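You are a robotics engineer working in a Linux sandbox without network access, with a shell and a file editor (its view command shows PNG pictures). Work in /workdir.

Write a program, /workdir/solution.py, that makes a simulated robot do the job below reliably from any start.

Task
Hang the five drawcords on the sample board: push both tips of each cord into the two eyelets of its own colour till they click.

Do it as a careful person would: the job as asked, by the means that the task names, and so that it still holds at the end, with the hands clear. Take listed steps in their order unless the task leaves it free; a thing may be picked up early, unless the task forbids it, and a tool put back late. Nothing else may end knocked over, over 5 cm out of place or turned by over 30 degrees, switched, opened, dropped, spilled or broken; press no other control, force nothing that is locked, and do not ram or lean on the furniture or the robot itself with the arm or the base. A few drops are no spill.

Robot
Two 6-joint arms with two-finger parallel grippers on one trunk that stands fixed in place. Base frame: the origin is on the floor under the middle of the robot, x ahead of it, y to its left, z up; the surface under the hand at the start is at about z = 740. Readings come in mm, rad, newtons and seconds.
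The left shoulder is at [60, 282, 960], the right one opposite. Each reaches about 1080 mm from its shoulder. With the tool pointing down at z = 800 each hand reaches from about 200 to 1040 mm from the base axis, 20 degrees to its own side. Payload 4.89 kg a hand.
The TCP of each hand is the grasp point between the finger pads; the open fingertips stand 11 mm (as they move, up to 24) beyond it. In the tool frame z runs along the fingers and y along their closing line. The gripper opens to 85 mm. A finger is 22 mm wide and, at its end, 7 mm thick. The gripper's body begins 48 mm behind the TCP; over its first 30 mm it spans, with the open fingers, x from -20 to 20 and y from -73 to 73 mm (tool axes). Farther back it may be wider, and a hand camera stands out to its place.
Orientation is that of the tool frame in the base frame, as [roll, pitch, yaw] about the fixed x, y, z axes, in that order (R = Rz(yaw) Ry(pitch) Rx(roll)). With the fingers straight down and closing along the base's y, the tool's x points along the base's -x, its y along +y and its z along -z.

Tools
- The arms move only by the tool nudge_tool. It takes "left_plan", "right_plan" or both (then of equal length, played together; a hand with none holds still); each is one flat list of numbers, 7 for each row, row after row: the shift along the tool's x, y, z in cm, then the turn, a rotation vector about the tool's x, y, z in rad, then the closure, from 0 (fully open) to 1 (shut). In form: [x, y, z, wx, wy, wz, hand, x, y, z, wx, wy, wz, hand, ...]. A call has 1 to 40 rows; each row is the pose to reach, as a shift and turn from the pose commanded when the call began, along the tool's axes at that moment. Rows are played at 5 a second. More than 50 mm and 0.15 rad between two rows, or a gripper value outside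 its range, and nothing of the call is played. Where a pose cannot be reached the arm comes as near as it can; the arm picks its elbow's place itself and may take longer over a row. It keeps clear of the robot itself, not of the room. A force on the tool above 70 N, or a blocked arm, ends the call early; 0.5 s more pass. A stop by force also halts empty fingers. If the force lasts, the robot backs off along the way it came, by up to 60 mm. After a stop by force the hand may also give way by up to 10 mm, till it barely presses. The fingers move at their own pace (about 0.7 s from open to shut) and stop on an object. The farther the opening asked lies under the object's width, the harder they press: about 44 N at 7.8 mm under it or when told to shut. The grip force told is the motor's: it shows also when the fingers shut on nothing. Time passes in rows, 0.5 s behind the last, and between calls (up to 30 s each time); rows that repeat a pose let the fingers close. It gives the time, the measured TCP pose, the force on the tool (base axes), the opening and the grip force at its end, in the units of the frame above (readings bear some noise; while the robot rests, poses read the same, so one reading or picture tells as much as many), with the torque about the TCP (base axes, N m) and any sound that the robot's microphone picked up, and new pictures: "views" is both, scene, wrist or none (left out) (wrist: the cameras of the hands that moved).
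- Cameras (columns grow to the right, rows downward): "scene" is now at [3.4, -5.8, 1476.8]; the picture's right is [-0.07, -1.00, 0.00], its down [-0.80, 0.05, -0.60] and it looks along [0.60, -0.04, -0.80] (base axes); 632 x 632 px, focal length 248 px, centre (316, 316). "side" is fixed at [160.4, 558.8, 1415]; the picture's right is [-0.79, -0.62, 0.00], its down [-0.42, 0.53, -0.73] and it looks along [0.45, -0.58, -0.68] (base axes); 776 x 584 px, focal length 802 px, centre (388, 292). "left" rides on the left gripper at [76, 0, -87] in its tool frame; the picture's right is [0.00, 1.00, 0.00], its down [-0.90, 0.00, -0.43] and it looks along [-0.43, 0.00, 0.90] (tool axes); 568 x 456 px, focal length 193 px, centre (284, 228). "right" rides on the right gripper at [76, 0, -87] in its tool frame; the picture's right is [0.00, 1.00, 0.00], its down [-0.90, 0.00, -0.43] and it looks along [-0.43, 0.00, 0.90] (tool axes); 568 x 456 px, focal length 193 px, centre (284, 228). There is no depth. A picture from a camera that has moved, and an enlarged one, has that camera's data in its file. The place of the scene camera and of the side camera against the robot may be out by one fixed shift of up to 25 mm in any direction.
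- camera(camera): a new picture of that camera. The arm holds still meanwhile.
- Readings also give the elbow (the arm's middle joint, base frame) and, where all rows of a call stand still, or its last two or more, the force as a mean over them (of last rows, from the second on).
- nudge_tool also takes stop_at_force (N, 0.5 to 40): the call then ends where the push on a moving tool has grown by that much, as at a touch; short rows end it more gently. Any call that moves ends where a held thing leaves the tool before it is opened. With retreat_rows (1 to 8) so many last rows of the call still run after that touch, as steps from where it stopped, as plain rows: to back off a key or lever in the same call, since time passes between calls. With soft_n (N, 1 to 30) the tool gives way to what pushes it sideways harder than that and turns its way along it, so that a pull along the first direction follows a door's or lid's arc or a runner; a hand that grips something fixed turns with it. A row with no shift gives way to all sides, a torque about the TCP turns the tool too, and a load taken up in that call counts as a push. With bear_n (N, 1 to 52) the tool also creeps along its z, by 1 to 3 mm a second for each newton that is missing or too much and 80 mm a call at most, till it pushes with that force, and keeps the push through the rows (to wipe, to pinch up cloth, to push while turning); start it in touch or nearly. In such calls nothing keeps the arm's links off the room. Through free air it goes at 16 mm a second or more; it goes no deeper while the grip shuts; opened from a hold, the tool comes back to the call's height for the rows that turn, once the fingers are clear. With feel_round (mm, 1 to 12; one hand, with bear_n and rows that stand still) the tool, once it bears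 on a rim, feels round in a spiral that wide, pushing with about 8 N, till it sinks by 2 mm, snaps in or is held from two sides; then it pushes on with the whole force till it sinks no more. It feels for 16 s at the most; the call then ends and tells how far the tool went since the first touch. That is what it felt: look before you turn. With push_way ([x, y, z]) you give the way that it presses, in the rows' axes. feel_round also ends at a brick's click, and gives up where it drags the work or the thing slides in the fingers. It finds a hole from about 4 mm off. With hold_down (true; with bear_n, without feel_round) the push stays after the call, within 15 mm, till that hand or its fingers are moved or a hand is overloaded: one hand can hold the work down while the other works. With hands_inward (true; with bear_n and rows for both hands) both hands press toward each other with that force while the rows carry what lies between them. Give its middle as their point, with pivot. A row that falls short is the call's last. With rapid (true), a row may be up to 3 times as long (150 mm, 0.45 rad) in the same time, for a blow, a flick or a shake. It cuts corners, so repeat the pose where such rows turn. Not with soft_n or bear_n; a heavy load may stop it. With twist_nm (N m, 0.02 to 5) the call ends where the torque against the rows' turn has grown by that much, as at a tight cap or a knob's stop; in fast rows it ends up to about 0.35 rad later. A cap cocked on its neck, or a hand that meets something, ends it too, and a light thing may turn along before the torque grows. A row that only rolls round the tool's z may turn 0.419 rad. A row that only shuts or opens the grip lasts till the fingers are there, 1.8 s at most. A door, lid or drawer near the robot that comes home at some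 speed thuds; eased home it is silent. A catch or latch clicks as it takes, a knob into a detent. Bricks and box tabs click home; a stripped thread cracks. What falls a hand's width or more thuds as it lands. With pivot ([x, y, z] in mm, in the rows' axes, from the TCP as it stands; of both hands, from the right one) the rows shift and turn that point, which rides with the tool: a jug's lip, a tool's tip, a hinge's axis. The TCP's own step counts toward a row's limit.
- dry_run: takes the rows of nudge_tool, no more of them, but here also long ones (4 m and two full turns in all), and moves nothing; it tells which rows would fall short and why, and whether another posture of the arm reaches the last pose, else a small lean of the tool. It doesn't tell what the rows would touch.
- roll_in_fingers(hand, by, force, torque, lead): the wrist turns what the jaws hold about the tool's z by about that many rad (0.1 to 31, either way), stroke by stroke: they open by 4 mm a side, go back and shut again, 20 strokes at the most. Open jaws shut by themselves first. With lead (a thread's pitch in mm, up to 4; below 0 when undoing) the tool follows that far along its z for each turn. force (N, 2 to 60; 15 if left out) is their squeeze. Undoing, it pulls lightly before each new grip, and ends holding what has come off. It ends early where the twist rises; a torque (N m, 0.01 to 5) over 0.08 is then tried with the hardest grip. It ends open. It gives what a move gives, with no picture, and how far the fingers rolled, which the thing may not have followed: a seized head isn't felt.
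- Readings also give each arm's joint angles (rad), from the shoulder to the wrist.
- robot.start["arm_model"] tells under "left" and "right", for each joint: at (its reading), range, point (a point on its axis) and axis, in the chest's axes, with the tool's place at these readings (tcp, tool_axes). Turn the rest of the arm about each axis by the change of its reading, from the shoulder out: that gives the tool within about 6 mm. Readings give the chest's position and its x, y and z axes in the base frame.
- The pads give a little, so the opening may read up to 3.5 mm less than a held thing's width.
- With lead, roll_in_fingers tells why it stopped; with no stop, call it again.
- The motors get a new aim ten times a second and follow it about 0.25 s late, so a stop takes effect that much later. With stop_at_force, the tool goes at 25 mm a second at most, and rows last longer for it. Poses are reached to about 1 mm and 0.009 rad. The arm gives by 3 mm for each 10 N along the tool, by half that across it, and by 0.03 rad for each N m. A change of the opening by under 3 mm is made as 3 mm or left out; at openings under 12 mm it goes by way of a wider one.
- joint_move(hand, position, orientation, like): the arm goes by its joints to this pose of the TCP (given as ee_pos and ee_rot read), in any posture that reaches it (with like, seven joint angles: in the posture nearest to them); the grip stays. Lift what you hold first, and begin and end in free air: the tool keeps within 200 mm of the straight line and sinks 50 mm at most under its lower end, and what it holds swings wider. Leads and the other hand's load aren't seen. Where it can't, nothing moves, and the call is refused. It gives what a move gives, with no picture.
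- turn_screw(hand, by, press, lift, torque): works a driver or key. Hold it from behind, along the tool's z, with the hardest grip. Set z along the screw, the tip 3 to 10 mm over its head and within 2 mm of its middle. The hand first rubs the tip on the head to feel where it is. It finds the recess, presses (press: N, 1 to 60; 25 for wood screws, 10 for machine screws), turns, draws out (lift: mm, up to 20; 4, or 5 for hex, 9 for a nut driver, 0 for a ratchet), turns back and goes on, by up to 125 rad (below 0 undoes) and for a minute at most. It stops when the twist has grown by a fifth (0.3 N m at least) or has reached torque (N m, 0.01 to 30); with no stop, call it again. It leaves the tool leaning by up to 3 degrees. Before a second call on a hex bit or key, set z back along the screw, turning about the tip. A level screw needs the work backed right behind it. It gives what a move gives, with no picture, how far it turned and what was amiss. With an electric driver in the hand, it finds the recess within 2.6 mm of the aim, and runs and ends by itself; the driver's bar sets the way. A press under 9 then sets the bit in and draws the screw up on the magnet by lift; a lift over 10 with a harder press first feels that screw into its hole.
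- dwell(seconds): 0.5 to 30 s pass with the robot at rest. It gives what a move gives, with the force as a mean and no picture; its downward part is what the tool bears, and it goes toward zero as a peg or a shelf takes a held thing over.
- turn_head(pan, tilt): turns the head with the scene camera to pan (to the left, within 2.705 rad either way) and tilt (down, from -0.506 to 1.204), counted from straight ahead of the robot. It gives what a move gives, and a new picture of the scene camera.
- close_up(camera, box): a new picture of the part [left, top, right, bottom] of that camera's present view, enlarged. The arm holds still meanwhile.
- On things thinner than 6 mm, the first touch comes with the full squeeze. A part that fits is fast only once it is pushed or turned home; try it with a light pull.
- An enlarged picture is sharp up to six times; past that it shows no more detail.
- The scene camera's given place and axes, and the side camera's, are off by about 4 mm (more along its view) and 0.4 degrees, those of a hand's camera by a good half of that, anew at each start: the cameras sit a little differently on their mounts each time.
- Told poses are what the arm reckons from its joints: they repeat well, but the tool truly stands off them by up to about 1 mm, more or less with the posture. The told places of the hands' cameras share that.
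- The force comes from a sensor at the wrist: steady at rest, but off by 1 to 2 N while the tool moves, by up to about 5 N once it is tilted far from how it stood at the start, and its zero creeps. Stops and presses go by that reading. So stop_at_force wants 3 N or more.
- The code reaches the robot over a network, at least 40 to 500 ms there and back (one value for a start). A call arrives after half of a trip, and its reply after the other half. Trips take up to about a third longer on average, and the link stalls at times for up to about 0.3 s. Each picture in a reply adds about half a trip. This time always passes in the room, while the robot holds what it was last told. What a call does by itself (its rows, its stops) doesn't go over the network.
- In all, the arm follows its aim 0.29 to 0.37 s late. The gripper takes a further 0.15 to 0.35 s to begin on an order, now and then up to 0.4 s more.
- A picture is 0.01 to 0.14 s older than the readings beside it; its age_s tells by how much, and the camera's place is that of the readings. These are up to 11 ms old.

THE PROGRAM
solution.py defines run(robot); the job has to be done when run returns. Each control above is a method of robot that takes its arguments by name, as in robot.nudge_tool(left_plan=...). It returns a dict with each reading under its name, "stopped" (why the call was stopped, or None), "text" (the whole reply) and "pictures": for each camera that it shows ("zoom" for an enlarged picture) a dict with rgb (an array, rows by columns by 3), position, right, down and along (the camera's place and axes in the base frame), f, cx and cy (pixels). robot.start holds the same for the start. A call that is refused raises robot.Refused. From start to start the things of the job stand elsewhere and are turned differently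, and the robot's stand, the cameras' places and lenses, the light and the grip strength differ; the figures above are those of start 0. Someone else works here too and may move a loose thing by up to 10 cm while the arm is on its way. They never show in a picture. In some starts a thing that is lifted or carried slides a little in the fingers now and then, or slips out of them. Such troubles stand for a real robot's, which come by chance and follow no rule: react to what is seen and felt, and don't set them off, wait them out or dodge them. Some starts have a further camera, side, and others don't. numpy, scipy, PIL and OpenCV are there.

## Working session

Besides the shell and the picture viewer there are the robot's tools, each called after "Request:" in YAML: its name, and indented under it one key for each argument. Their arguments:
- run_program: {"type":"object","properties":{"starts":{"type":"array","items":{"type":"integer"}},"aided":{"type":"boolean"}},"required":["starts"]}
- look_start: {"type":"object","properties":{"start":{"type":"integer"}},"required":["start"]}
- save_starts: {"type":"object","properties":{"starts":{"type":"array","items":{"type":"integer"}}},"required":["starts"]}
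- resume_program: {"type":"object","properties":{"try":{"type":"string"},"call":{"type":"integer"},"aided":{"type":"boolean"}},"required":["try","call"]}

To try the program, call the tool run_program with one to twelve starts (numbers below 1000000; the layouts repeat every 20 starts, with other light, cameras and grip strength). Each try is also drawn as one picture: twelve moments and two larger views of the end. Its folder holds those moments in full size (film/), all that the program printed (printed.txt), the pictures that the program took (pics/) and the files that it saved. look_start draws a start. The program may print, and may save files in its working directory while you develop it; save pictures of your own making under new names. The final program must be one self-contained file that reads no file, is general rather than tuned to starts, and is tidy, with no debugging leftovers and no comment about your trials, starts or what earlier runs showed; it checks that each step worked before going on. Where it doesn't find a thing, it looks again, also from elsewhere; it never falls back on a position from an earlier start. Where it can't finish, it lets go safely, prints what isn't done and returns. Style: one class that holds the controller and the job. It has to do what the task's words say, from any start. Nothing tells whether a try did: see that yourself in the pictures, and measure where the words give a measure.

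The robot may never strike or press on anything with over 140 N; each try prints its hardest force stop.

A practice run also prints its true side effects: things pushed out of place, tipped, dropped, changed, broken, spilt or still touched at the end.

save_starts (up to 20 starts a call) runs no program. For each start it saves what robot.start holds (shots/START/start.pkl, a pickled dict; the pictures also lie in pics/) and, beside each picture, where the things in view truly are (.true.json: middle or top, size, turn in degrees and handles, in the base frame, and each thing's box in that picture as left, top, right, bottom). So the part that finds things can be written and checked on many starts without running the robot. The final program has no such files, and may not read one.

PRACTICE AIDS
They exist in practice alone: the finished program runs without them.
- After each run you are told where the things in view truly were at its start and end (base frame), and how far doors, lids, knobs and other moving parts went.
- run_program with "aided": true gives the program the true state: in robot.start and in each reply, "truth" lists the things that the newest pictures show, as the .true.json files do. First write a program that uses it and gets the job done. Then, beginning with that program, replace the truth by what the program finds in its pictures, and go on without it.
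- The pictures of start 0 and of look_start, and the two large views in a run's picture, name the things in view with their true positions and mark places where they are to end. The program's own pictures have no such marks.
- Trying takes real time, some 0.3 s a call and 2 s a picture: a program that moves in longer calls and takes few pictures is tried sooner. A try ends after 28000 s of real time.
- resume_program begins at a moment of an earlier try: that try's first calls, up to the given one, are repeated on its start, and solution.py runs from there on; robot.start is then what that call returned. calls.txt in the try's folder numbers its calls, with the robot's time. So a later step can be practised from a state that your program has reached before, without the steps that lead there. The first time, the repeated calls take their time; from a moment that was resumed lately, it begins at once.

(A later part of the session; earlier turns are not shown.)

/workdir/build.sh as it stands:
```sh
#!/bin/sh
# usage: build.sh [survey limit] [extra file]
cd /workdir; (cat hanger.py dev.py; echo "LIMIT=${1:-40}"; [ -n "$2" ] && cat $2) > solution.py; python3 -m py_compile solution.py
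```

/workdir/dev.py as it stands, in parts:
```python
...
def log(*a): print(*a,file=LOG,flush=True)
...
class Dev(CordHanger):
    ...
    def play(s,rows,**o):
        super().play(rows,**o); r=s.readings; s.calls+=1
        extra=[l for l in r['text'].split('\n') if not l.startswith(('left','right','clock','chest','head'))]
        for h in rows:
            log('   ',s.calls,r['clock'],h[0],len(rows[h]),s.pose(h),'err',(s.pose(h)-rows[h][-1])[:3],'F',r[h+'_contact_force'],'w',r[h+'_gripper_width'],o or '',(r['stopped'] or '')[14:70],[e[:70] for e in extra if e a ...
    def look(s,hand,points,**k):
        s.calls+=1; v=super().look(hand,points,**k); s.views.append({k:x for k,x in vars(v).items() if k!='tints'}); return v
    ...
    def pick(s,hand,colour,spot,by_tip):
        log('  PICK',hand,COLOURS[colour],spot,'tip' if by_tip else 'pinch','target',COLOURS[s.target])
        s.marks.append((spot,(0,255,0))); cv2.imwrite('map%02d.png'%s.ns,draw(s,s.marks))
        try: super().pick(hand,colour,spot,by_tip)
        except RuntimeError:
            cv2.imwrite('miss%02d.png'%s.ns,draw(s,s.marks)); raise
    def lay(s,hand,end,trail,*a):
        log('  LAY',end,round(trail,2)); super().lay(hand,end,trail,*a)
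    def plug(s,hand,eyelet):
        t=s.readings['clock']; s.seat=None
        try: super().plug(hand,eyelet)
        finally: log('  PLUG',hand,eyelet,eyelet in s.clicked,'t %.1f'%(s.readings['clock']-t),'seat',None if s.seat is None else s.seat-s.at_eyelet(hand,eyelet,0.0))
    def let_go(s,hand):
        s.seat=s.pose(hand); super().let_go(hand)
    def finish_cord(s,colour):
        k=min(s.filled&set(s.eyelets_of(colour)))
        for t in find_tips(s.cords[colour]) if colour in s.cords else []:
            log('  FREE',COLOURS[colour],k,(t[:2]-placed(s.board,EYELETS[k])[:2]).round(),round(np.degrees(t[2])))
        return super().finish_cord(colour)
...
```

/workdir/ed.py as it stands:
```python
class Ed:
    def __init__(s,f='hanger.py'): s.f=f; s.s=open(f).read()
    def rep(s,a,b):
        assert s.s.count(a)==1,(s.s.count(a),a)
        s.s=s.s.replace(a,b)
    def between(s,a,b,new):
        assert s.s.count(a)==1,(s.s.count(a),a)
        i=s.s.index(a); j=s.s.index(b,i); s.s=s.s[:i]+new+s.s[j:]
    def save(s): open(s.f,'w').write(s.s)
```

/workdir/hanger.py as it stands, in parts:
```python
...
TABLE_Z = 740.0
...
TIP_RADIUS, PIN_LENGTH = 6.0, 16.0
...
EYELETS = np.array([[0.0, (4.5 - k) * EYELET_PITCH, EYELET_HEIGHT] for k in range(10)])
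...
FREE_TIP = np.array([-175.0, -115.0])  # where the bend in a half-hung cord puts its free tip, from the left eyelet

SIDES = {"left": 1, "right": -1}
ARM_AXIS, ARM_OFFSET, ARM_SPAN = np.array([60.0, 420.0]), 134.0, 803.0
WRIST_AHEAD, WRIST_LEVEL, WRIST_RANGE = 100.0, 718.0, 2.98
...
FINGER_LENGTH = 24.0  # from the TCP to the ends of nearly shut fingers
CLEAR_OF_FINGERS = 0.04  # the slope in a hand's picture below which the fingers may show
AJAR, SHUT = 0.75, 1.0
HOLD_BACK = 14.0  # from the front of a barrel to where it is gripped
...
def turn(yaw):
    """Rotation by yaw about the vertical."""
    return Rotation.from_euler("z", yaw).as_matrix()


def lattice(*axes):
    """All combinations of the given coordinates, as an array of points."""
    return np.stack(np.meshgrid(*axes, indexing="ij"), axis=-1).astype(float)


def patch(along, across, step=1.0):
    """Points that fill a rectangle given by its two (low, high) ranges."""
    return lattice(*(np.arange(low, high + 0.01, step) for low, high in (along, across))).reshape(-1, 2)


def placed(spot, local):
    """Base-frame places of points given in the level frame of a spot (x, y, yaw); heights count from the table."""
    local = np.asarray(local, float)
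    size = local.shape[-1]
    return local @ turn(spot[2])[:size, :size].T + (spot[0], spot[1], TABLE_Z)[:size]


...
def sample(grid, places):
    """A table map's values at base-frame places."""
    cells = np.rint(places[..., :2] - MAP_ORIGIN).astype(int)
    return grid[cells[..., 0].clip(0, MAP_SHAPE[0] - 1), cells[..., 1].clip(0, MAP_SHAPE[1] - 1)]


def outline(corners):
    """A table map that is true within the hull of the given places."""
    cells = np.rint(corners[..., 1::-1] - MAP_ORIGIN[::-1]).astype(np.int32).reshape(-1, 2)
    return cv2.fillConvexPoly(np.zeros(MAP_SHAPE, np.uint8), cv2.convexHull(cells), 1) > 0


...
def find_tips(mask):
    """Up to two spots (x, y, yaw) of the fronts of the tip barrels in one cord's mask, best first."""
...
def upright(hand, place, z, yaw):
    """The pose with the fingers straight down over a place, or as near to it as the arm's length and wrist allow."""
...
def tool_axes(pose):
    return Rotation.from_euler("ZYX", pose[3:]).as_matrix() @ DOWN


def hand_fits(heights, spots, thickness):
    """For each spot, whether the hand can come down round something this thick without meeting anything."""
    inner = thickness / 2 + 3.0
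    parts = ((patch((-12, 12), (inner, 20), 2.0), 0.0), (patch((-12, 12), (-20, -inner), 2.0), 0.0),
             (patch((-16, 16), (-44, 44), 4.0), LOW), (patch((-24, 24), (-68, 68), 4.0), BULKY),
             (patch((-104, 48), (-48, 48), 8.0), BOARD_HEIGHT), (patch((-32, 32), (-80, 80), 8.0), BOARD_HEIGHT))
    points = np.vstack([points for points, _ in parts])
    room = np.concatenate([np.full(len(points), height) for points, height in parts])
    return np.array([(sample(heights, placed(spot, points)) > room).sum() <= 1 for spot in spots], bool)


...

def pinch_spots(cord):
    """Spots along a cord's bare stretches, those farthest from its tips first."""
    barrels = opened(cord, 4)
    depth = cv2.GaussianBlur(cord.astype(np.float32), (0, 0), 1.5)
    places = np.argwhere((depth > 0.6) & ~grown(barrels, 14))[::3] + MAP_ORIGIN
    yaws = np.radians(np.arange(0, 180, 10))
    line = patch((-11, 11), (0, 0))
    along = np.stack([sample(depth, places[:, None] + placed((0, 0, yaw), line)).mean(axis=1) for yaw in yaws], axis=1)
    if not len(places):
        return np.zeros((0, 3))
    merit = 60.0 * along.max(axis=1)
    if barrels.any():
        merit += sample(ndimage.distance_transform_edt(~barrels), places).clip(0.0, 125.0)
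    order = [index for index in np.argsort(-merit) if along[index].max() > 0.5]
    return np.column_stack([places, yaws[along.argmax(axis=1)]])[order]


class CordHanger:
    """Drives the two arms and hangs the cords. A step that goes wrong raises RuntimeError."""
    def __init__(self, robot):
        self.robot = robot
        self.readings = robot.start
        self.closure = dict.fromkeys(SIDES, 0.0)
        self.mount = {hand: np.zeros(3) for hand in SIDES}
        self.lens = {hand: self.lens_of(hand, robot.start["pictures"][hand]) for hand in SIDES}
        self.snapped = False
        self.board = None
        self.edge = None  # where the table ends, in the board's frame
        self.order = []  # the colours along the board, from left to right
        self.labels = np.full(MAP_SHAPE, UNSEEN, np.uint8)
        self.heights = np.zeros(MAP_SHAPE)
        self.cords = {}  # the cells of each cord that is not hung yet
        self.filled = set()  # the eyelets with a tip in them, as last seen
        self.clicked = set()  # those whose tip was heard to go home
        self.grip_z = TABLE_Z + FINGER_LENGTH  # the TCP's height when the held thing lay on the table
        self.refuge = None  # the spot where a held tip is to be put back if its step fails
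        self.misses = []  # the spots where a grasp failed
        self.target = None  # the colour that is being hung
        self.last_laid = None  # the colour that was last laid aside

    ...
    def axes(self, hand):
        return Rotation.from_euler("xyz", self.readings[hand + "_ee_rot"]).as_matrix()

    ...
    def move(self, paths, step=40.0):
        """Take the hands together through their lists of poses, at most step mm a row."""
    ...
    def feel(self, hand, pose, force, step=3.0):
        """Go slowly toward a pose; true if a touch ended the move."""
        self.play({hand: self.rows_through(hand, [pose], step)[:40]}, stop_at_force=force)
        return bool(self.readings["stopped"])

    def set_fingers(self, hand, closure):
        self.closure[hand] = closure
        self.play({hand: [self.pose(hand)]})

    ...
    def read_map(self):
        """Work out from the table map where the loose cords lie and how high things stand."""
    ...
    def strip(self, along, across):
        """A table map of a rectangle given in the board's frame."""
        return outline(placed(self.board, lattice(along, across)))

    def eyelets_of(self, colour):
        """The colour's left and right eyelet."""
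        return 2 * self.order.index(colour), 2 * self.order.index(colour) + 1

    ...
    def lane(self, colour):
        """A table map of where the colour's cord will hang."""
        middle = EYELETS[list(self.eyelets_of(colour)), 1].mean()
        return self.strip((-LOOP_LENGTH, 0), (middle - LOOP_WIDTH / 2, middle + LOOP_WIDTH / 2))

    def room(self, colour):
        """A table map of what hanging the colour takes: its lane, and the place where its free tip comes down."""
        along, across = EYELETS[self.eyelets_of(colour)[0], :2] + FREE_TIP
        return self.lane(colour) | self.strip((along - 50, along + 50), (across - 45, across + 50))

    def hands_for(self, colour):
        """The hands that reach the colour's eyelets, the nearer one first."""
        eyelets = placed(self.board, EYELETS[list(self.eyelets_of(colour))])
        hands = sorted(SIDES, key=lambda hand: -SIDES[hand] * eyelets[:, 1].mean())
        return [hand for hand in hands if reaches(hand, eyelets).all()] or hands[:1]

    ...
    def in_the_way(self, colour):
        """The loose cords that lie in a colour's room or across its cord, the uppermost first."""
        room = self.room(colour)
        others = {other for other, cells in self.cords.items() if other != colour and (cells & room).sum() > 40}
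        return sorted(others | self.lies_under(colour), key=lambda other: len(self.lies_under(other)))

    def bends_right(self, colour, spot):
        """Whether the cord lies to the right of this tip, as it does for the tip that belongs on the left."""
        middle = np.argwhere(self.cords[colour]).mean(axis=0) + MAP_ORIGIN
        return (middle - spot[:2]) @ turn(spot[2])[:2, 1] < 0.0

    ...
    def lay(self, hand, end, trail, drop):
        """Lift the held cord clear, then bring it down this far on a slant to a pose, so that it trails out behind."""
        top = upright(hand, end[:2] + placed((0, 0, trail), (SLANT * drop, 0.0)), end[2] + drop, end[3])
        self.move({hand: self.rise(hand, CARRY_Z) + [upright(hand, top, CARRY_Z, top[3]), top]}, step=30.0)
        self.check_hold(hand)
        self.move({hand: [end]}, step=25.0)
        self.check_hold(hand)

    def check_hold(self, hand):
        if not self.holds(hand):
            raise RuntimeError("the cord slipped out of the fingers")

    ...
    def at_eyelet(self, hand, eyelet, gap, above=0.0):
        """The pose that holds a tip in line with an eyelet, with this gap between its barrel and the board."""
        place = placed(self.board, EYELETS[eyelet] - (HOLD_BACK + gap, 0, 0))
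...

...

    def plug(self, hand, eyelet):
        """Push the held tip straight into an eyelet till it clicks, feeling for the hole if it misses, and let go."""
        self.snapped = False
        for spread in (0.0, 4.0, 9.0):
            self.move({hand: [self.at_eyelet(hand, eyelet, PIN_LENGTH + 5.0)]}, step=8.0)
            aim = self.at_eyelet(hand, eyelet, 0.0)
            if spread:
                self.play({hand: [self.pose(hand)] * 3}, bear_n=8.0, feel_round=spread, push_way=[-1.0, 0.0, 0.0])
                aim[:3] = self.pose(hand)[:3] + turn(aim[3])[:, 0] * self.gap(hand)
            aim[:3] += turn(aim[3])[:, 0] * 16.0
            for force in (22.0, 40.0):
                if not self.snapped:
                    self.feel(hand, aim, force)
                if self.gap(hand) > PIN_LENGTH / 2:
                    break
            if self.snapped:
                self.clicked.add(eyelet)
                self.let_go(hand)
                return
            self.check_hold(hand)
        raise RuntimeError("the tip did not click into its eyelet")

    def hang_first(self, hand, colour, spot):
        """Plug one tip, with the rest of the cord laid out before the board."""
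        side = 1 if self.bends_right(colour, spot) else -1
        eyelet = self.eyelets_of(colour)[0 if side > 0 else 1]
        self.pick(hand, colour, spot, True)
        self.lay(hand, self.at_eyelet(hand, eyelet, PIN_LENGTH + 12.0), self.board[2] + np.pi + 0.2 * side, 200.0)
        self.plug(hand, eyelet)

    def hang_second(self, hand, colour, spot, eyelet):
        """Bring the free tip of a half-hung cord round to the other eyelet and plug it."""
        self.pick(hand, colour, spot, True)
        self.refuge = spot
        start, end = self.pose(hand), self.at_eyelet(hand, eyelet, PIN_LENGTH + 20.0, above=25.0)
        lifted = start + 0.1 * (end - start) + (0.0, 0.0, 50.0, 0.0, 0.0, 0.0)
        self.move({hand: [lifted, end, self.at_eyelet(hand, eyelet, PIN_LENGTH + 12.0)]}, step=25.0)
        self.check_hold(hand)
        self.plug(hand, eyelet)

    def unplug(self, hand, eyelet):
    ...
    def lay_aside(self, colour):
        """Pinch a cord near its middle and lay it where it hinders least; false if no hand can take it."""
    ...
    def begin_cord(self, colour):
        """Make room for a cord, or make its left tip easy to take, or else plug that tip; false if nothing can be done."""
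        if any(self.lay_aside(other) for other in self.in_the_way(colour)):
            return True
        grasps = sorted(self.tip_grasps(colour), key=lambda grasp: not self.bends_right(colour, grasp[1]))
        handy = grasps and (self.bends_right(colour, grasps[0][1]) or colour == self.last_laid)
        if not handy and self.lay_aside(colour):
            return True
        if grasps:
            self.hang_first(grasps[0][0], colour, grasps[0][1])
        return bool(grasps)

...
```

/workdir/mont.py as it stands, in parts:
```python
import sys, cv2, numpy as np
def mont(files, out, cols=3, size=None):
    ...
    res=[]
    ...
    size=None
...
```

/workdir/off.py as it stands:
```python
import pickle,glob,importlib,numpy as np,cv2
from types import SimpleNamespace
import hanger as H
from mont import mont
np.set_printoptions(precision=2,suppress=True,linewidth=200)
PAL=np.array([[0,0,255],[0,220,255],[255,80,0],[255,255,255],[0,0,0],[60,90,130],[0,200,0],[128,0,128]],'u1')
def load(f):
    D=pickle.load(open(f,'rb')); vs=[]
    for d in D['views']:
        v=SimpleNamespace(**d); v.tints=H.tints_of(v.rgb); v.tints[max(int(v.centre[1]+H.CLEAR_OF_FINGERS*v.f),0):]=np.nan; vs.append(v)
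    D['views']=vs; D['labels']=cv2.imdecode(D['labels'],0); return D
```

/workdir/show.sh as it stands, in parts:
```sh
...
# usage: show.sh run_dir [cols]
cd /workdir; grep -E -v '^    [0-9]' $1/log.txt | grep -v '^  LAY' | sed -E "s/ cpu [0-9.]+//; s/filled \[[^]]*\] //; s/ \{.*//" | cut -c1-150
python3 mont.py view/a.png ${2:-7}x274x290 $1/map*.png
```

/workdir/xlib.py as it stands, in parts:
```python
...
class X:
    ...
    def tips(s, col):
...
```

View /workdir/view/a.png

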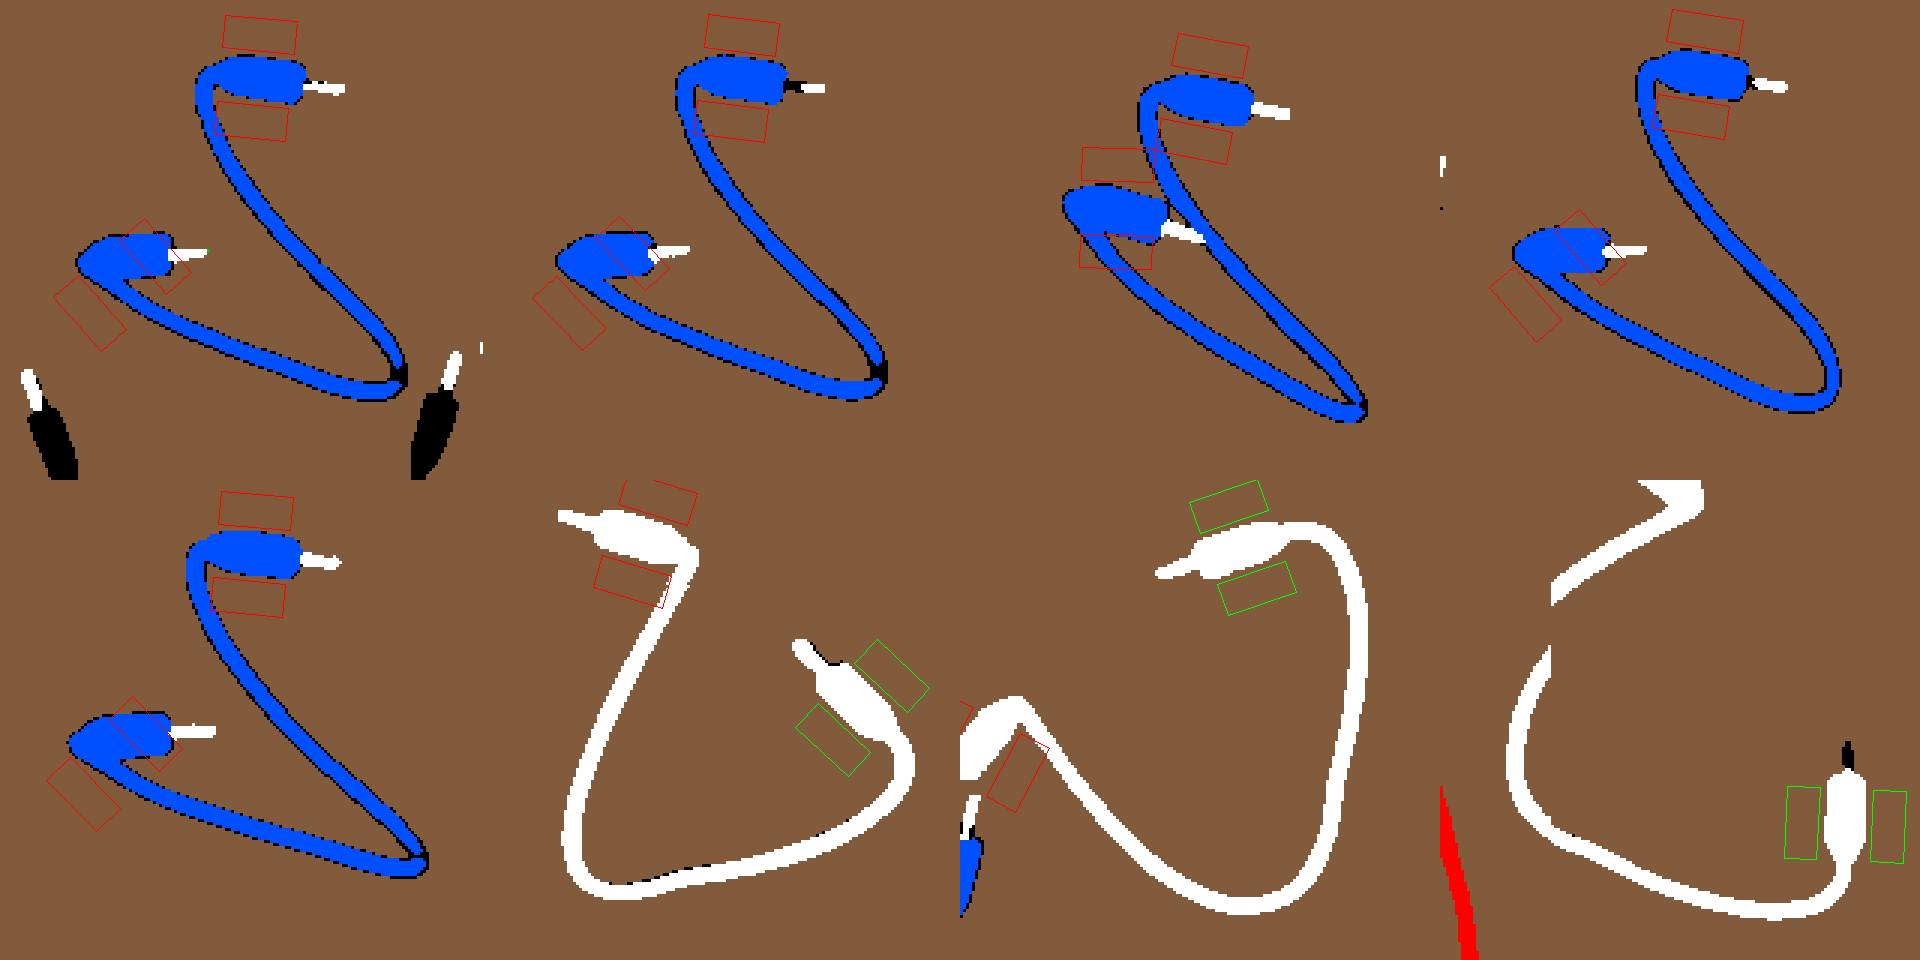

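```bash
cd /workdir; python3 - <<'E'
from ed import Ed
e=Ed()
e.rep("AJAR, SHUT = 0.75, 1.0","AJAR, LOOSE, SHUT = 0.75, 0.925, 1.0  # closures: clear of a barrel, loose round the cord, gripping")
e.rep("""
SIDES = {""","""DRAW_PATH = np.array([[-100.0, -15.0], [-310.0, -150.0]])  # the way along which a curled cord is drawn straight

SIDES = {""")
e.rep("""((patch((-12, 12), (inner, 20), 2.0), 0.0), (patch((-12, 12), (-20, -inner), 2.0), 0.0),""","""((patch((-7, 13), (inner, 19), 2.0), 0.0), (patch((-7, 13), (-19, -inner), 2.0), 0.0),""")
e.rep('''def pinch_spots(cord):''','''def is_curled(cord):
    """Whether the cord turns sharply aside behind one of its tips."""
    return any(not sample(cord, placed(tip, patch((-58, -52), (-16, 16)))).any() for tip in find_tips(cord))


def pinch_spots(cord):''')
e.rep('''        self.grip_z = TABLE_Z + FINGER_LENGTH  # the''','''        self.curled = set()  # the cords that have to be drawn straight
        self.grip_z = TABLE_Z + FINGER_LENGTH  # the''')
e.between('''        along, across = EYELETS[self.eyelets_of(colour)[0], :2] + FREE_TIP''','    def hands_for','''        eyelet = EYELETS[self.eyelets_of(colour)[0], :2]
        ends = DRAW_PATH if colour in self.curled else FREE_TIP[None]
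        return self.lane(colour) | outline(placed(self.board, eyelet + ends + lattice([-50, 50], [-45, 50], [0])[..., :2]))

''')
e.between('    def plug(self','    def hang_second','''    def plug(self, hand, eyelet):
        """Push the held tip straight into an eyelet till it clicks.

        A pin that misses is felt into the hole. One that then sticks lies aslant in the fingers, the way that
        it missed, and the hand leans to make up for that.
        """
        hole, ahead = placed(self.board, EYELETS[eyelet]), turn(self.board[2])[:, 0]
        level = self.grip_z - TABLE_Z - TIP_RADIUS
        pin = np.array([-HOLD_BACK - PIN_LENGTH, 0.0, level])  # the pin's end in the tool frame
        lean, spreads = 0.0, [4.0, 9.0]

        def sunk(depth):
            pose = np.array([0.0, 0.0, 0.0, self.board[2], lean, 0.0])
            pose[:3] = hole + depth * ahead - tool_axes(pose) @ pin
            return pose

        def offset():
            return self.pose(hand)[:3] + self.axes(hand) @ pin - hole

        self.snapped = False
        while -0.65 < lean < 0.2:
            self.move({hand: [sunk(-5.0)]}, step=8.0)
            self.feel(hand, sunk(2 * PIN_LENGTH), 22.0)
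            if not self.snapped and offset() @ ahead > PIN_LENGTH / 2:
                self.feel(hand, sunk(2 * PIN_LENGTH), 40.0)
            if self.snapped:
                self.clicked.add(eyelet)
                return
            self.check_hold(hand)
            back = self.pose(hand) - np.append((offset() @ ahead + 5.0) * ahead, (0.0, 0.0, 0.0))
            self.move({hand: [back]}, step=8.0)
            if abs(pin[2] - level) > 1.5:
                lean -= np.sign(pin[2] - level) * (0.1 if lean else 0.16)
            elif spreads:
                self.play({hand: [self.pose(hand)] * 3}, bear_n=8.0, feel_round=spreads.pop(0), push_way=[-1.0, 0.0, 0.0])
                if offset() @ ahead > 0.0:
                    pin -= (offset() - offset() @ ahead * ahead) @ self.axes(hand)
            else:
                break
        raise RuntimeError("the tip did not click into its eyelet")

    def draw_straight(self, hand, eyelet):
        """Let a cord that hangs by one tip run through the fingers up to its other tip, which takes out its curls."""
        self.set_fingers(hand, AJAR)
        self.move({hand: [self.at_eyelet(hand, eyelet, gap, -10.0) for gap in (2.0, 28.0)]}, step=6.0)
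        self.set_fingers(hand, LOOSE)
        places = placed(self.board, EYELETS[eyelet, :2] + DRAW_PATH)
        yaw = np.arctan2(*(places[0] - places[1])[::-1])
        for place in places:
            if self.feel(hand, upright(hand, place, self.grip_z, yaw), 5.0, step=7.0):
                break

    def hang_first(self, hand, colour, spot):
        """Plug one tip, with the rest of the cord laid out before the board."""
        side = 1 if colour in self.curled or self.bends_right(colour, spot) else -1
        eyelet = self.eyelets_of(colour)[0 if side > 0 else 1]
        self.last_laid = None
        self.pick(hand, colour, spot, True)
        self.lay(hand, self.at_eyelet(hand, eyelet, PIN_LENGTH + 12.0), self.board[2] + np.pi + 0.2 * side, 200.0)
        self.plug(hand, eyelet)
        if colour in self.curled:
            self.curled.remove(colour)
            self.draw_straight(hand, eyelet)
        self.let_go(hand)

''')
e.rep('''        self.check_hold(hand)
        self.plug(hand, eyelet)

    def unplug''','''        self.check_hold(hand)
        self.plug(hand, eyelet)
        self.let_go(hand)

    def unplug''')
e.rep('''        if any(self.lay_aside(other) for other in self.in_the_way(colour)):''','''        if is_curled(self.cords[colour]):
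            self.curled.add(colour)
        if any(self.lay_aside(other) for other in self.in_the_way(colour)):''')
e.save()
e=Ed('dev.py')
e.between("        t=s.readings['clock']; s.seat=None","    def finish_cord","""        t=s.readings['clock']
        try: super().plug(hand,eyelet)
        finally: log('  PLUG',hand,eyelet,eyelet in s.clicked,'t %.1f'%(s.readings['clock']-t),'seat',s.pose(hand)-s.at_eyelet(hand,eyelet,0.0))
    def snap(s,hand,pt,tag,r=120):
        s.n+=1; s.calls+=1; v=CordHanger.look(s,hand,pt+lattice([-r,r],[-r,r],[-30,40])); cv2.imwrite('r%02d_%s.png'%(s.n,tag),v.rgb[:,:,::-1])
    def draw_straight(s,hand,eyelet):
        log('  DRAW',hand,eyelet); super().draw_straight(hand,eyelet)
""")
e.save()
E
cat > t5.py <<'E'
from off import *
for f in sorted(glob.glob('runs/016*/survey*.pkl'))[::3]+sorted(glob.glob('runs/014_start1?/survey*.pkl'))[::4]+sorted(glob.glob('runs/015*/survey*.pkl')):
    D=pickle.load(open(f,'rb'))
    s=H.CordHanger.__new__(H.CordHanger)
    s.board,s.order,s.filled,s.clicked,s.labels,s.edge,s.misses=D['board'],D['order'],D['filled'],D['clicked'],cv2.imdecode(D['labels'],0),-502,[]
    s.read_map()
    c=[c for c,m in s.cords.items() if not s.filled&set(s.eyelets_of(c)) and H.is_curled(m)]
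    if c: print(f,c)
E
python3 t5.py
```

```text
runs/014_start11/survey01.pkl [2]
runs/014_start11/survey05.pkl [2]
runs/014_start11/survey09.pkl [2]
runs/014_start11/survey13.pkl [2]
runs/014_start11/survey17.pkl [2]
runs/014_start11/survey21.pkl [2]
runs/015_start11/survey01.pkl [2]
runs/015_start11/survey02.pkl [2]
runs/015_start11/survey03.pkl [2]
runs/015_start11/survey04.pkl [2]
runs/015_start15/survey04.pkl [3]
runs/015_start15/survey05.pkl [3]
runs/015_start15/survey06.pkl [3]
runs/015_start15/survey07.pkl [3]
runs/015_start15/survey08.pkl [3]
```

```bash
cd /workdir; ./build.sh 30
```

```text
(no output)
```

Request:
run_program:
  starts: [11,15,31,35]
  aided: true

```text
start 11: the program ran to its end; ended at 895 s after 532 calls; force stops 0; side effects: none; picture: runs/017_start11/film.png
truly, at the start (base frame, mm): red drawcord middle [622.0, 106.0, 743.0]; red cord tip middle [712.0, 94.0, 746.0], turned -121.0 degrees; red cord tip middle [691.0, 58.0, 746.0], turned -121.0 degrees; yellow drawcord middle [563.0, 161.0, 743.0]; yellow cord tip middle [650.0, 180.0, 746.0], turned -91.0 degrees; yellow cord tip middle [649.0, 138.0, 746.0], turned -91.0 degrees; blue drawcord middle [884.0, -64.0, 755.0]; blue cord tip middle [854.0, -70.0, 752.0], turned -69.0 degrees; white drawcord middle [630.0, -37.0, 743.0]; white cord tip middle [713.0, -69.0, 746.0], turned -125.0 degrees; white cord tip middle [689.0, -104.0, 746.0], turned -125.0 degrees; black drawcord middle [510.0, -155.0, 743.0]; black cord tip middle [599.0, -148.0, 746.0], turned -98.0 degrees; black cord tip middle [593.0, -189.0, 746.0], turned -98.0 degrees; large lock spring middle [550.0, 290.0, 763.0], turned -90.0 degrees; spring rack middle [550.0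, 347.0, 750.0], turned -90.0 degrees
truly, at the end (base frame, mm): red drawcord middle [651.0, 139.0, 779.0]; red cord tip middle [734.0, 172.0, 792.0], turned -90.0 degrees; red cord tip middle [733.0, 132.0, 792.0], turned -90.0 degrees; yellow drawcord middle [649.0, 73.0, 778.0]; yellow cord tip middle [734.0, 92.0, 792.0], turned -90.0 degrees; yellow cord tip middle [733.0, 52.0, 792.0], turned -90.0 degrees; blue drawcord middle [479.0, -16.0, 750.0]; blue cord tip middle [564.0, 14.0, 746.0], turned -89.0 degrees; blue cord tip middle [501.0, 5.0, 758.0], turned 139.0 degrees; white drawcord middle [327.0, 134.0, 743.0]; white cord tip middle [414.0, 199.0, 746.0], turned -72.0 degrees; white cord tip middle [399.0, 51.0, 746.0], turned -119.0 degrees; black drawcord middle [473.0, -288.0, 743.0]; black cord tip middle [559.0, -224.0, 746.0], turned -73.0 degrees; black cord tip middle [546.0, -370.0, 746.0], turned -118.0 degrees; large lock spring middle [550.0, 290.0, 763.0], turned -90.0 degrees
Setback: the blue cord can't be taken where it was seen
Setback: the blue cord can't be taken where it was seen
limit
surveys 31 clock 895.0

start 15: the program ran to its end; ended at 853 s after 516 calls; force stops 0; side effects: none; picture: runs/017_start15/film.png
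truly, at the start (base frame, mm): red drawcord middle [489.0, 52.0, 743.0]; red cord tip middle [571.0, 87.0, 746.0], turned -81.0 degrees; red cord tip middle [577.0, 45.0, 746.0], turned -81.0 degrees; yellow drawcord middle [497.0, 161.0, 743.0]; yellow cord tip middle [568.0, 214.0, 746.0], turned -67.0 degrees; yellow cord tip middle [585.0, 176.0, 746.0], turned -67.0 degrees; blue drawcord middle [501.0, -94.0, 743.0]; blue cord tip middle [588.0, -73.0, 746.0], turned -90.0 degrees; blue cord tip middle [588.0, -115.0, 746.0], turned -90.0 degrees; white drawcord middle [929.0, -96.0, 761.0]; white cord tip middle [962.0, -68.0, 746.0], turned 34.0 degrees; white cord tip middle [969.0, -43.0, 747.0], turned 33.0 degrees; black drawcord middle [540.0, -207.0, 743.0]; black cord tip middle [628.0, -218.0, 746.0], turned -111.0 degrees; black cord tip middle [613.0, -257.0, 746.0], turned -111.0 degrees; large lock spring middle [500.0, 290.0, 763.0], turned -90.0 degrees
truly, at the end (base frame, mm): red drawcord middle [599.0, 153.0, 780.0]; red cord tip middle [684.0, 173.0, 792.0], turned -90.0 degrees; red cord tip middle [684.0, 133.0, 792.0], turned -90.0 degrees; yellow drawcord middle [599.0, 74.0, 780.0]; yellow cord tip middle [684.0, 93.0, 792.0], turned -90.0 degrees; yellow cord tip middle [684.0, 53.0, 792.0], turned -90.0 degrees; blue drawcord middle [599.0, -6.0, 778.0]; blue cord tip middle [684.0, 13.0, 792.0], turned -90.0 degrees; blue cord tip middle [684.0, -27.0, 792.0], turned -90.0 degrees; white drawcord middle [481.0, -135.0, 749.0]; white cord tip middle [507.0, -84.0, 757.0], turned -14.0 degrees; white cord tip middle [548.0, -106.0, 761.0], turned 0.0 degrees; black drawcord middle [599.0, -165.0, 780.0]; black cord tip middle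 [684.0, -147.0, 792.0], turned -90.0 degrees; black cord tip middle [684.0, -188.0, 792.0], turned -90.0 degrees; large lock spring middle [500.0, 291.0, 763.0], turned -90.0 degrees
Setback: the tip did not click into its eyelet
Setback: the white cord can't be taken where it was seen
Setback: the white cord can't be taken where it was seen
Setback: the white cord can't be taken where it was seen
Setback: the white cord can't be taken where it was seen
Setback: the white cord can't be taken where it was seen
Setback: the white cord can't be taken where it was seen
Setback: the white cord can't be taken where it was seen
Setback: the white cord can't be taken where it was seen
Setback: the fingers missed the white cord
Setback: the white cord can't be taken where it was seen
Setback: the white cord can't be taken where it was seen
Setback: the white cord can't be taken where it was seen
Setback: the fingers missed the white cord
Setback: the white cord can't be taken where it was seen
Setback: the white cord can't be taken where it was seen
Setback: a hand fell short of where it was sent
Setback: the white cord can't be taken where it was seen
limit
surveys 31 clock 852.6

start 31: the program ran to its end; ended at 1345 s after 598 calls; force stops 0; side effects: none; picture: runs/017_start31/film.png
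truly, at the start (base frame, mm): red drawcord middle [622.0, 106.0, 743.0]; red cord tip middle [712.0, 94.0, 746.0], turned -121.0 degrees; red cord tip middle [691.0, 58.0, 746.0], turned -121.0 degrees; yellow drawcord middle [563.0, 161.0, 743.0]; yellow cord tip middle [650.0, 180.0, 746.0], turned -91.0 degrees; yellow cord tip middle [649.0, 138.0, 746.0], turned -91.0 degrees; blue drawcord middle [884.0, -64.0, 755.0]; blue cord tip middle [838.0, -25.0, 746.0], turned -42.0 degrees; blue cord tip middle [854.0, -70.0, 752.0], turned -69.0 degrees; white drawcord middle [630.0, -37.0, 743.0]; white cord tip middle [713.0, -69.0, 746.0], turned -125.0 degrees; white cord tip middle [689.0, -104.0, 746.0], turned -125.0 degrees; black drawcord middle [510.0, -155.0, 743.0]; black cord tip middle [599.0, -148.0, 746.0], turned -98.0 degrees; black cord tip middle [593.0, -189.0, 746.0], turned -98.0 degrees; spring rack middle [550.0, 347.0, 750.0], turned -90.0 degrees
truly, at the end (base frame, mm): red drawcord middle [651.0, 140.0, 779.0]; red cord tip middle [734.0, 172.0, 792.0], turned -90.0 degrees; red cord tip middle [733.0, 132.0, 792.0], turned -90.0 degrees; yellow drawcord middle [649.0, 72.0, 778.0]; yellow cord tip middle [734.0, 92.0, 792.0], turned -90.0 degrees; yellow cord tip middle [734.0, 52.0, 792.0], turned -89.0 degrees; blue drawcord middle [354.0, -70.0, 748.0]; blue cord tip middle [437.0, -146.0, 746.0], turned -166.0 degrees; blue cord tip middle [373.0, 2.0, 766.0], turned 166.0 degrees; white drawcord middle [366.0, -233.0, 743.0]; white cord tip middle [468.0, -200.0, 746.0], turned -89.0 degrees; white cord tip middle [415.0, -327.0, 746.0], turned -133.0 degrees; black drawcord middle [382.0, 169.0, 743.0]; black cord tip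 middle [478.0, 133.0, 746.0], turned -134.0 degrees; black cord tip middle [373.0, 64.0, 746.0], turned -165.0 degrees; spring rack middle [550.0, 347.0, 750.0], turned -90.0 degrees
Setback: the cord slipped out of the fingers
Setback: the cord slipped out of the fingers
Setback: the fingers did not come down on the table
Setback: a hand fell short of where it was sent
Setback: the cord slipped out of the fingers
Setback: a hand fell short of where it was sent
Setback: the blue cord can't be taken where it was seen
Setback: the blue cord can't be taken where it was seen
Setback: a hand fell short of where it was sent
limit
surveys 31 clock 1344.5

start 35: the program ran to its end; ended at 1835 s after 965 calls; force stops 0; side effects: none; picture: runs/017_start35/film.png
truly, at the start (base frame, mm): red drawcord middle [489.0, 52.0, 743.0]; red cord tip middle [571.0, 86.0, 746.0], turned -81.0 degrees; red cord tip middle [577.0, 45.0, 746.0], turned -81.0 degrees; yellow drawcord middle [497.0, 161.0, 743.0]; yellow cord tip middle [568.0, 214.0, 746.0], turned -67.0 degrees; yellow cord tip middle [585.0, 175.0, 746.0], turned -67.0 degrees; blue drawcord middle [501.0, -95.0, 743.0]; blue cord tip middle [588.0, -73.0, 746.0], turned -90.0 degrees; blue cord tip middle [588.0, -115.0, 746.0], turned -90.0 degrees; white drawcord middle [929.0, -96.0, 761.0]; white cord tip middle [962.0, -68.0, 746.0], turned 34.0 degrees; white cord tip middle [969.0, -43.0, 747.0], turned 33.0 degrees; black drawcord middle [540.0, -207.0, 743.0]; black cord tip middle [628.0, -218.0, 746.0], turned -111.0 degrees; black cord tip middle [613.0, -258.0, 746.0], turned -111.0 degrees; large lock spring middle [500.0, 290.0, 763.0], turned -90.0 degrees
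truly, at the end (base frame, mm): red drawcord middle [599.0, 153.0, 780.0]; red cord tip middle [684.0, 172.0, 792.0], turned -90.0 degrees; red cord tip middle [684.0, 132.0, 792.0], turned -89.0 degrees; yellow drawcord middle [598.0, 73.0, 780.0]; yellow cord tip middle [684.0, 92.0, 792.0], turned -90.0 degrees; yellow cord tip middle [683.0, 52.0, 792.0], turned -90.0 degrees; blue drawcord middle [599.0, -6.0, 778.0]; blue cord tip middle [684.0, 12.0, 792.0], turned -90.0 degrees; blue cord tip middle [684.0, -28.0, 792.0], turned -90.0 degrees; white drawcord middle [446.0, -112.0, 752.0]; white cord tip middle [532.0, -156.0, 747.0], turned 58.0 degrees; white cord tip middle [512.0, -74.0, 758.0], turned 82.0 degrees; black drawcord middle [277.0, 73.0, 743.0]; black cord tip middle [355.0, 139.0, 746.0], turned -75.0 degrees; black cord tip middle [364.0, 12.0, 746.0], turned -105.0 degrees; large lock spring middle [500.0, 328.0, 763.0], turned -90.0 degrees
Setback: the tip did not click into its eyelet
Setback: the tip did not click into its eyelet
Setback: a hand fell short of where it was sent
Setback: the tip did not click into its eyelet
Setback: the tip did not click into its eyelet
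Setback: the tip did not click into its eyelet
Setback: the tip did not click into its eyelet
Setback: a hand fell short of where it was sent
Setback: the tip did not click into its eyelet
Setback: the tip did not click into its eyelet
Setback: the tip did not click into its eyelet
Setback: the tip did not click into its eyelet
Setback: the tip did not click into its eyelet
limit
surveys 31 clock 1835.2
```

```bash
cd /workdir; cat > brief.sh <<'E'
#!/bin/sh
# usage: brief.sh run_dir [first map] : one line per step
cd /workdir; python3 - "$@" <<'P'
import sys,re,glob
from mont import mont
d=sys.argv[1]; first=int(sys.argv[2]) if len(sys.argv)>2 else 1; last=int(sys.argv[3]) if len(sys.argv)>3 else 999
out={}; n=0
for l in open(d+'/log.txt'):
    w=l.split()
    if not w or w[0].isdigit() or w[0] in('LAY','BOARD'): continue
    if w[0]=='SURVEY': n=int(w[1]); out[n]='%d c%s'%(n,w[3]); continue
    l=re.sub(r'\s+',' ',l.strip()); l=re.sub(r' target \w+','',l); l=re.sub(r' seat.*','',l); l=re.sub(r'(\d)\.\d* ',r'\1 ',l)
    out[n]=out.get(n,'')+' | '+l[:60]
for k,v in out.items():
    if first<=k<=last: print(v)
mont(sorted(glob.glob(d+'/map*.png'))[first-1:last][:21],'view/a.png',7,(274,290))
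P
E
chmod +x brief.sh; sed -n 1,20p mont.py; ./brief.sh runs/017_start11 8
```

```text
import sys, cv2, numpy as np
def mont(files, out, cols=3, size=None):
    ims=[cv2.imread(f) if isinstance(f,str) else f for f in files]
    h=size[1] if size else max(i.shape[0] for i in ims); w=size[0] if size else max(i.shape[1] for i in ims)
    res=[]
    for f,i in zip(files,ims):
        k=min(h/i.shape[0], w/i.shape[1])
        if k<1 or size: i=cv2.resize(i,(int(i.shape[1]*k),int(i.shape[0]*k)),interpolation=cv2.INTER_AREA if k<1 else cv2.INTER_CUBIC)
        c=np.zeros((h,w,3),'u1'); c[:i.shape[0],:i.shape[1]]=i
        if isinstance(f,str): cv2.putText(c,f.split('/')[-1][:-4],(4,16),0,0.5,(0,255,255),1)
        res.append(c)
    while len(res)%cols: res.append(res[0]*0)
    cv2.imwrite(out,np.vstack([np.hstack(res[r:r+cols]) for r in range(0,len(res),cols)]))
if __name__=='__main__':
    a=sys.argv[1:]
    size=None
    if 'x' in a[1]: cols,w,h=map(int,a[1].split('x')); size=(w,h)
    else: cols=int(a[1])
    mont(a[2:],a[0],cols,size)
8 c159 | PICK right black [ 456 -145 1.22] pinch
9 c179 | PICK right blue [832 -32 0.83] tip | PLUG right 4 True t 3.7 | DRAW right 4
10 c201 | PICK right blue [682 -72 2.79] pinch
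11 c218 | PICK right blue [364 -92 -1.22] tip | PLUG right 4 True t 3.7 | DRAW right 4
12 c241 | PICK right blue [668 -84 2.97] pinch
13 c258 | PICK right blue [380 -78 -1.16] tip | PLUG right 4 True t 3.7 | DRAW right 4
14 c280 | FREE blue 4 [-104 57.] 51 | UNPLUG right 4
15 c294 | PICK right blue [551 16 -0.01] tip | PLUG right 4 True t 3.7
16 c312 | FREE blue 4 [-164 15.] 114 | UNPLUG right 4
17 c326 | PICK right blue [553 14 0 ] tip | PLUG right 4 True t 3.8
18 c344 | FREE blue 4 [-165 14.] 113 | UNPLUG right 4
19 c358 | PICK right blue [553 14 -0.01] tip | PLUG right 4 True t 3.6
20 c376 | FREE blue 4 [-164 17.] 115 | UNPLUG right 4
21 c390 | PICK right blue [554 13 0 ] tip | PLUG right 4 True t 3.8
22 c408 | FREE blue 4 [-164 17.] 114 | UNPLUG right 4
23 c422 | PICK right blue [554 14 -0 ] tip | PLUG right 4 True t 3.7
24 c440 | FREE blue 4 [-167 14.] 116 | UNPLUG right 4
25 c454 | PICK right blue [553 13 0.04] tip | PLUG right 4 True t 3.7
26 c472 | FREE blue 4 [-169 12.] 118 | PICK right blue [579 8 2.07] tip | SETBACK the blue cord can't be taken where it was seen
27 c482 | FREE blue 4 [-169 12.] 118 | UNPLUG right 4
28 c496 | PICK right blue [553 13 -0.01] tip | PLUG right 4 True t 3.8
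29 c514 | FREE blue 4 [-167 14.] 116 | PICK right blue [580 11 2.03] tip | SETBACK the blue cord can't be taken where it was seen
30 c524 | FREE blue 4 [-167 15.] 117 | UNPLUG right 4
```

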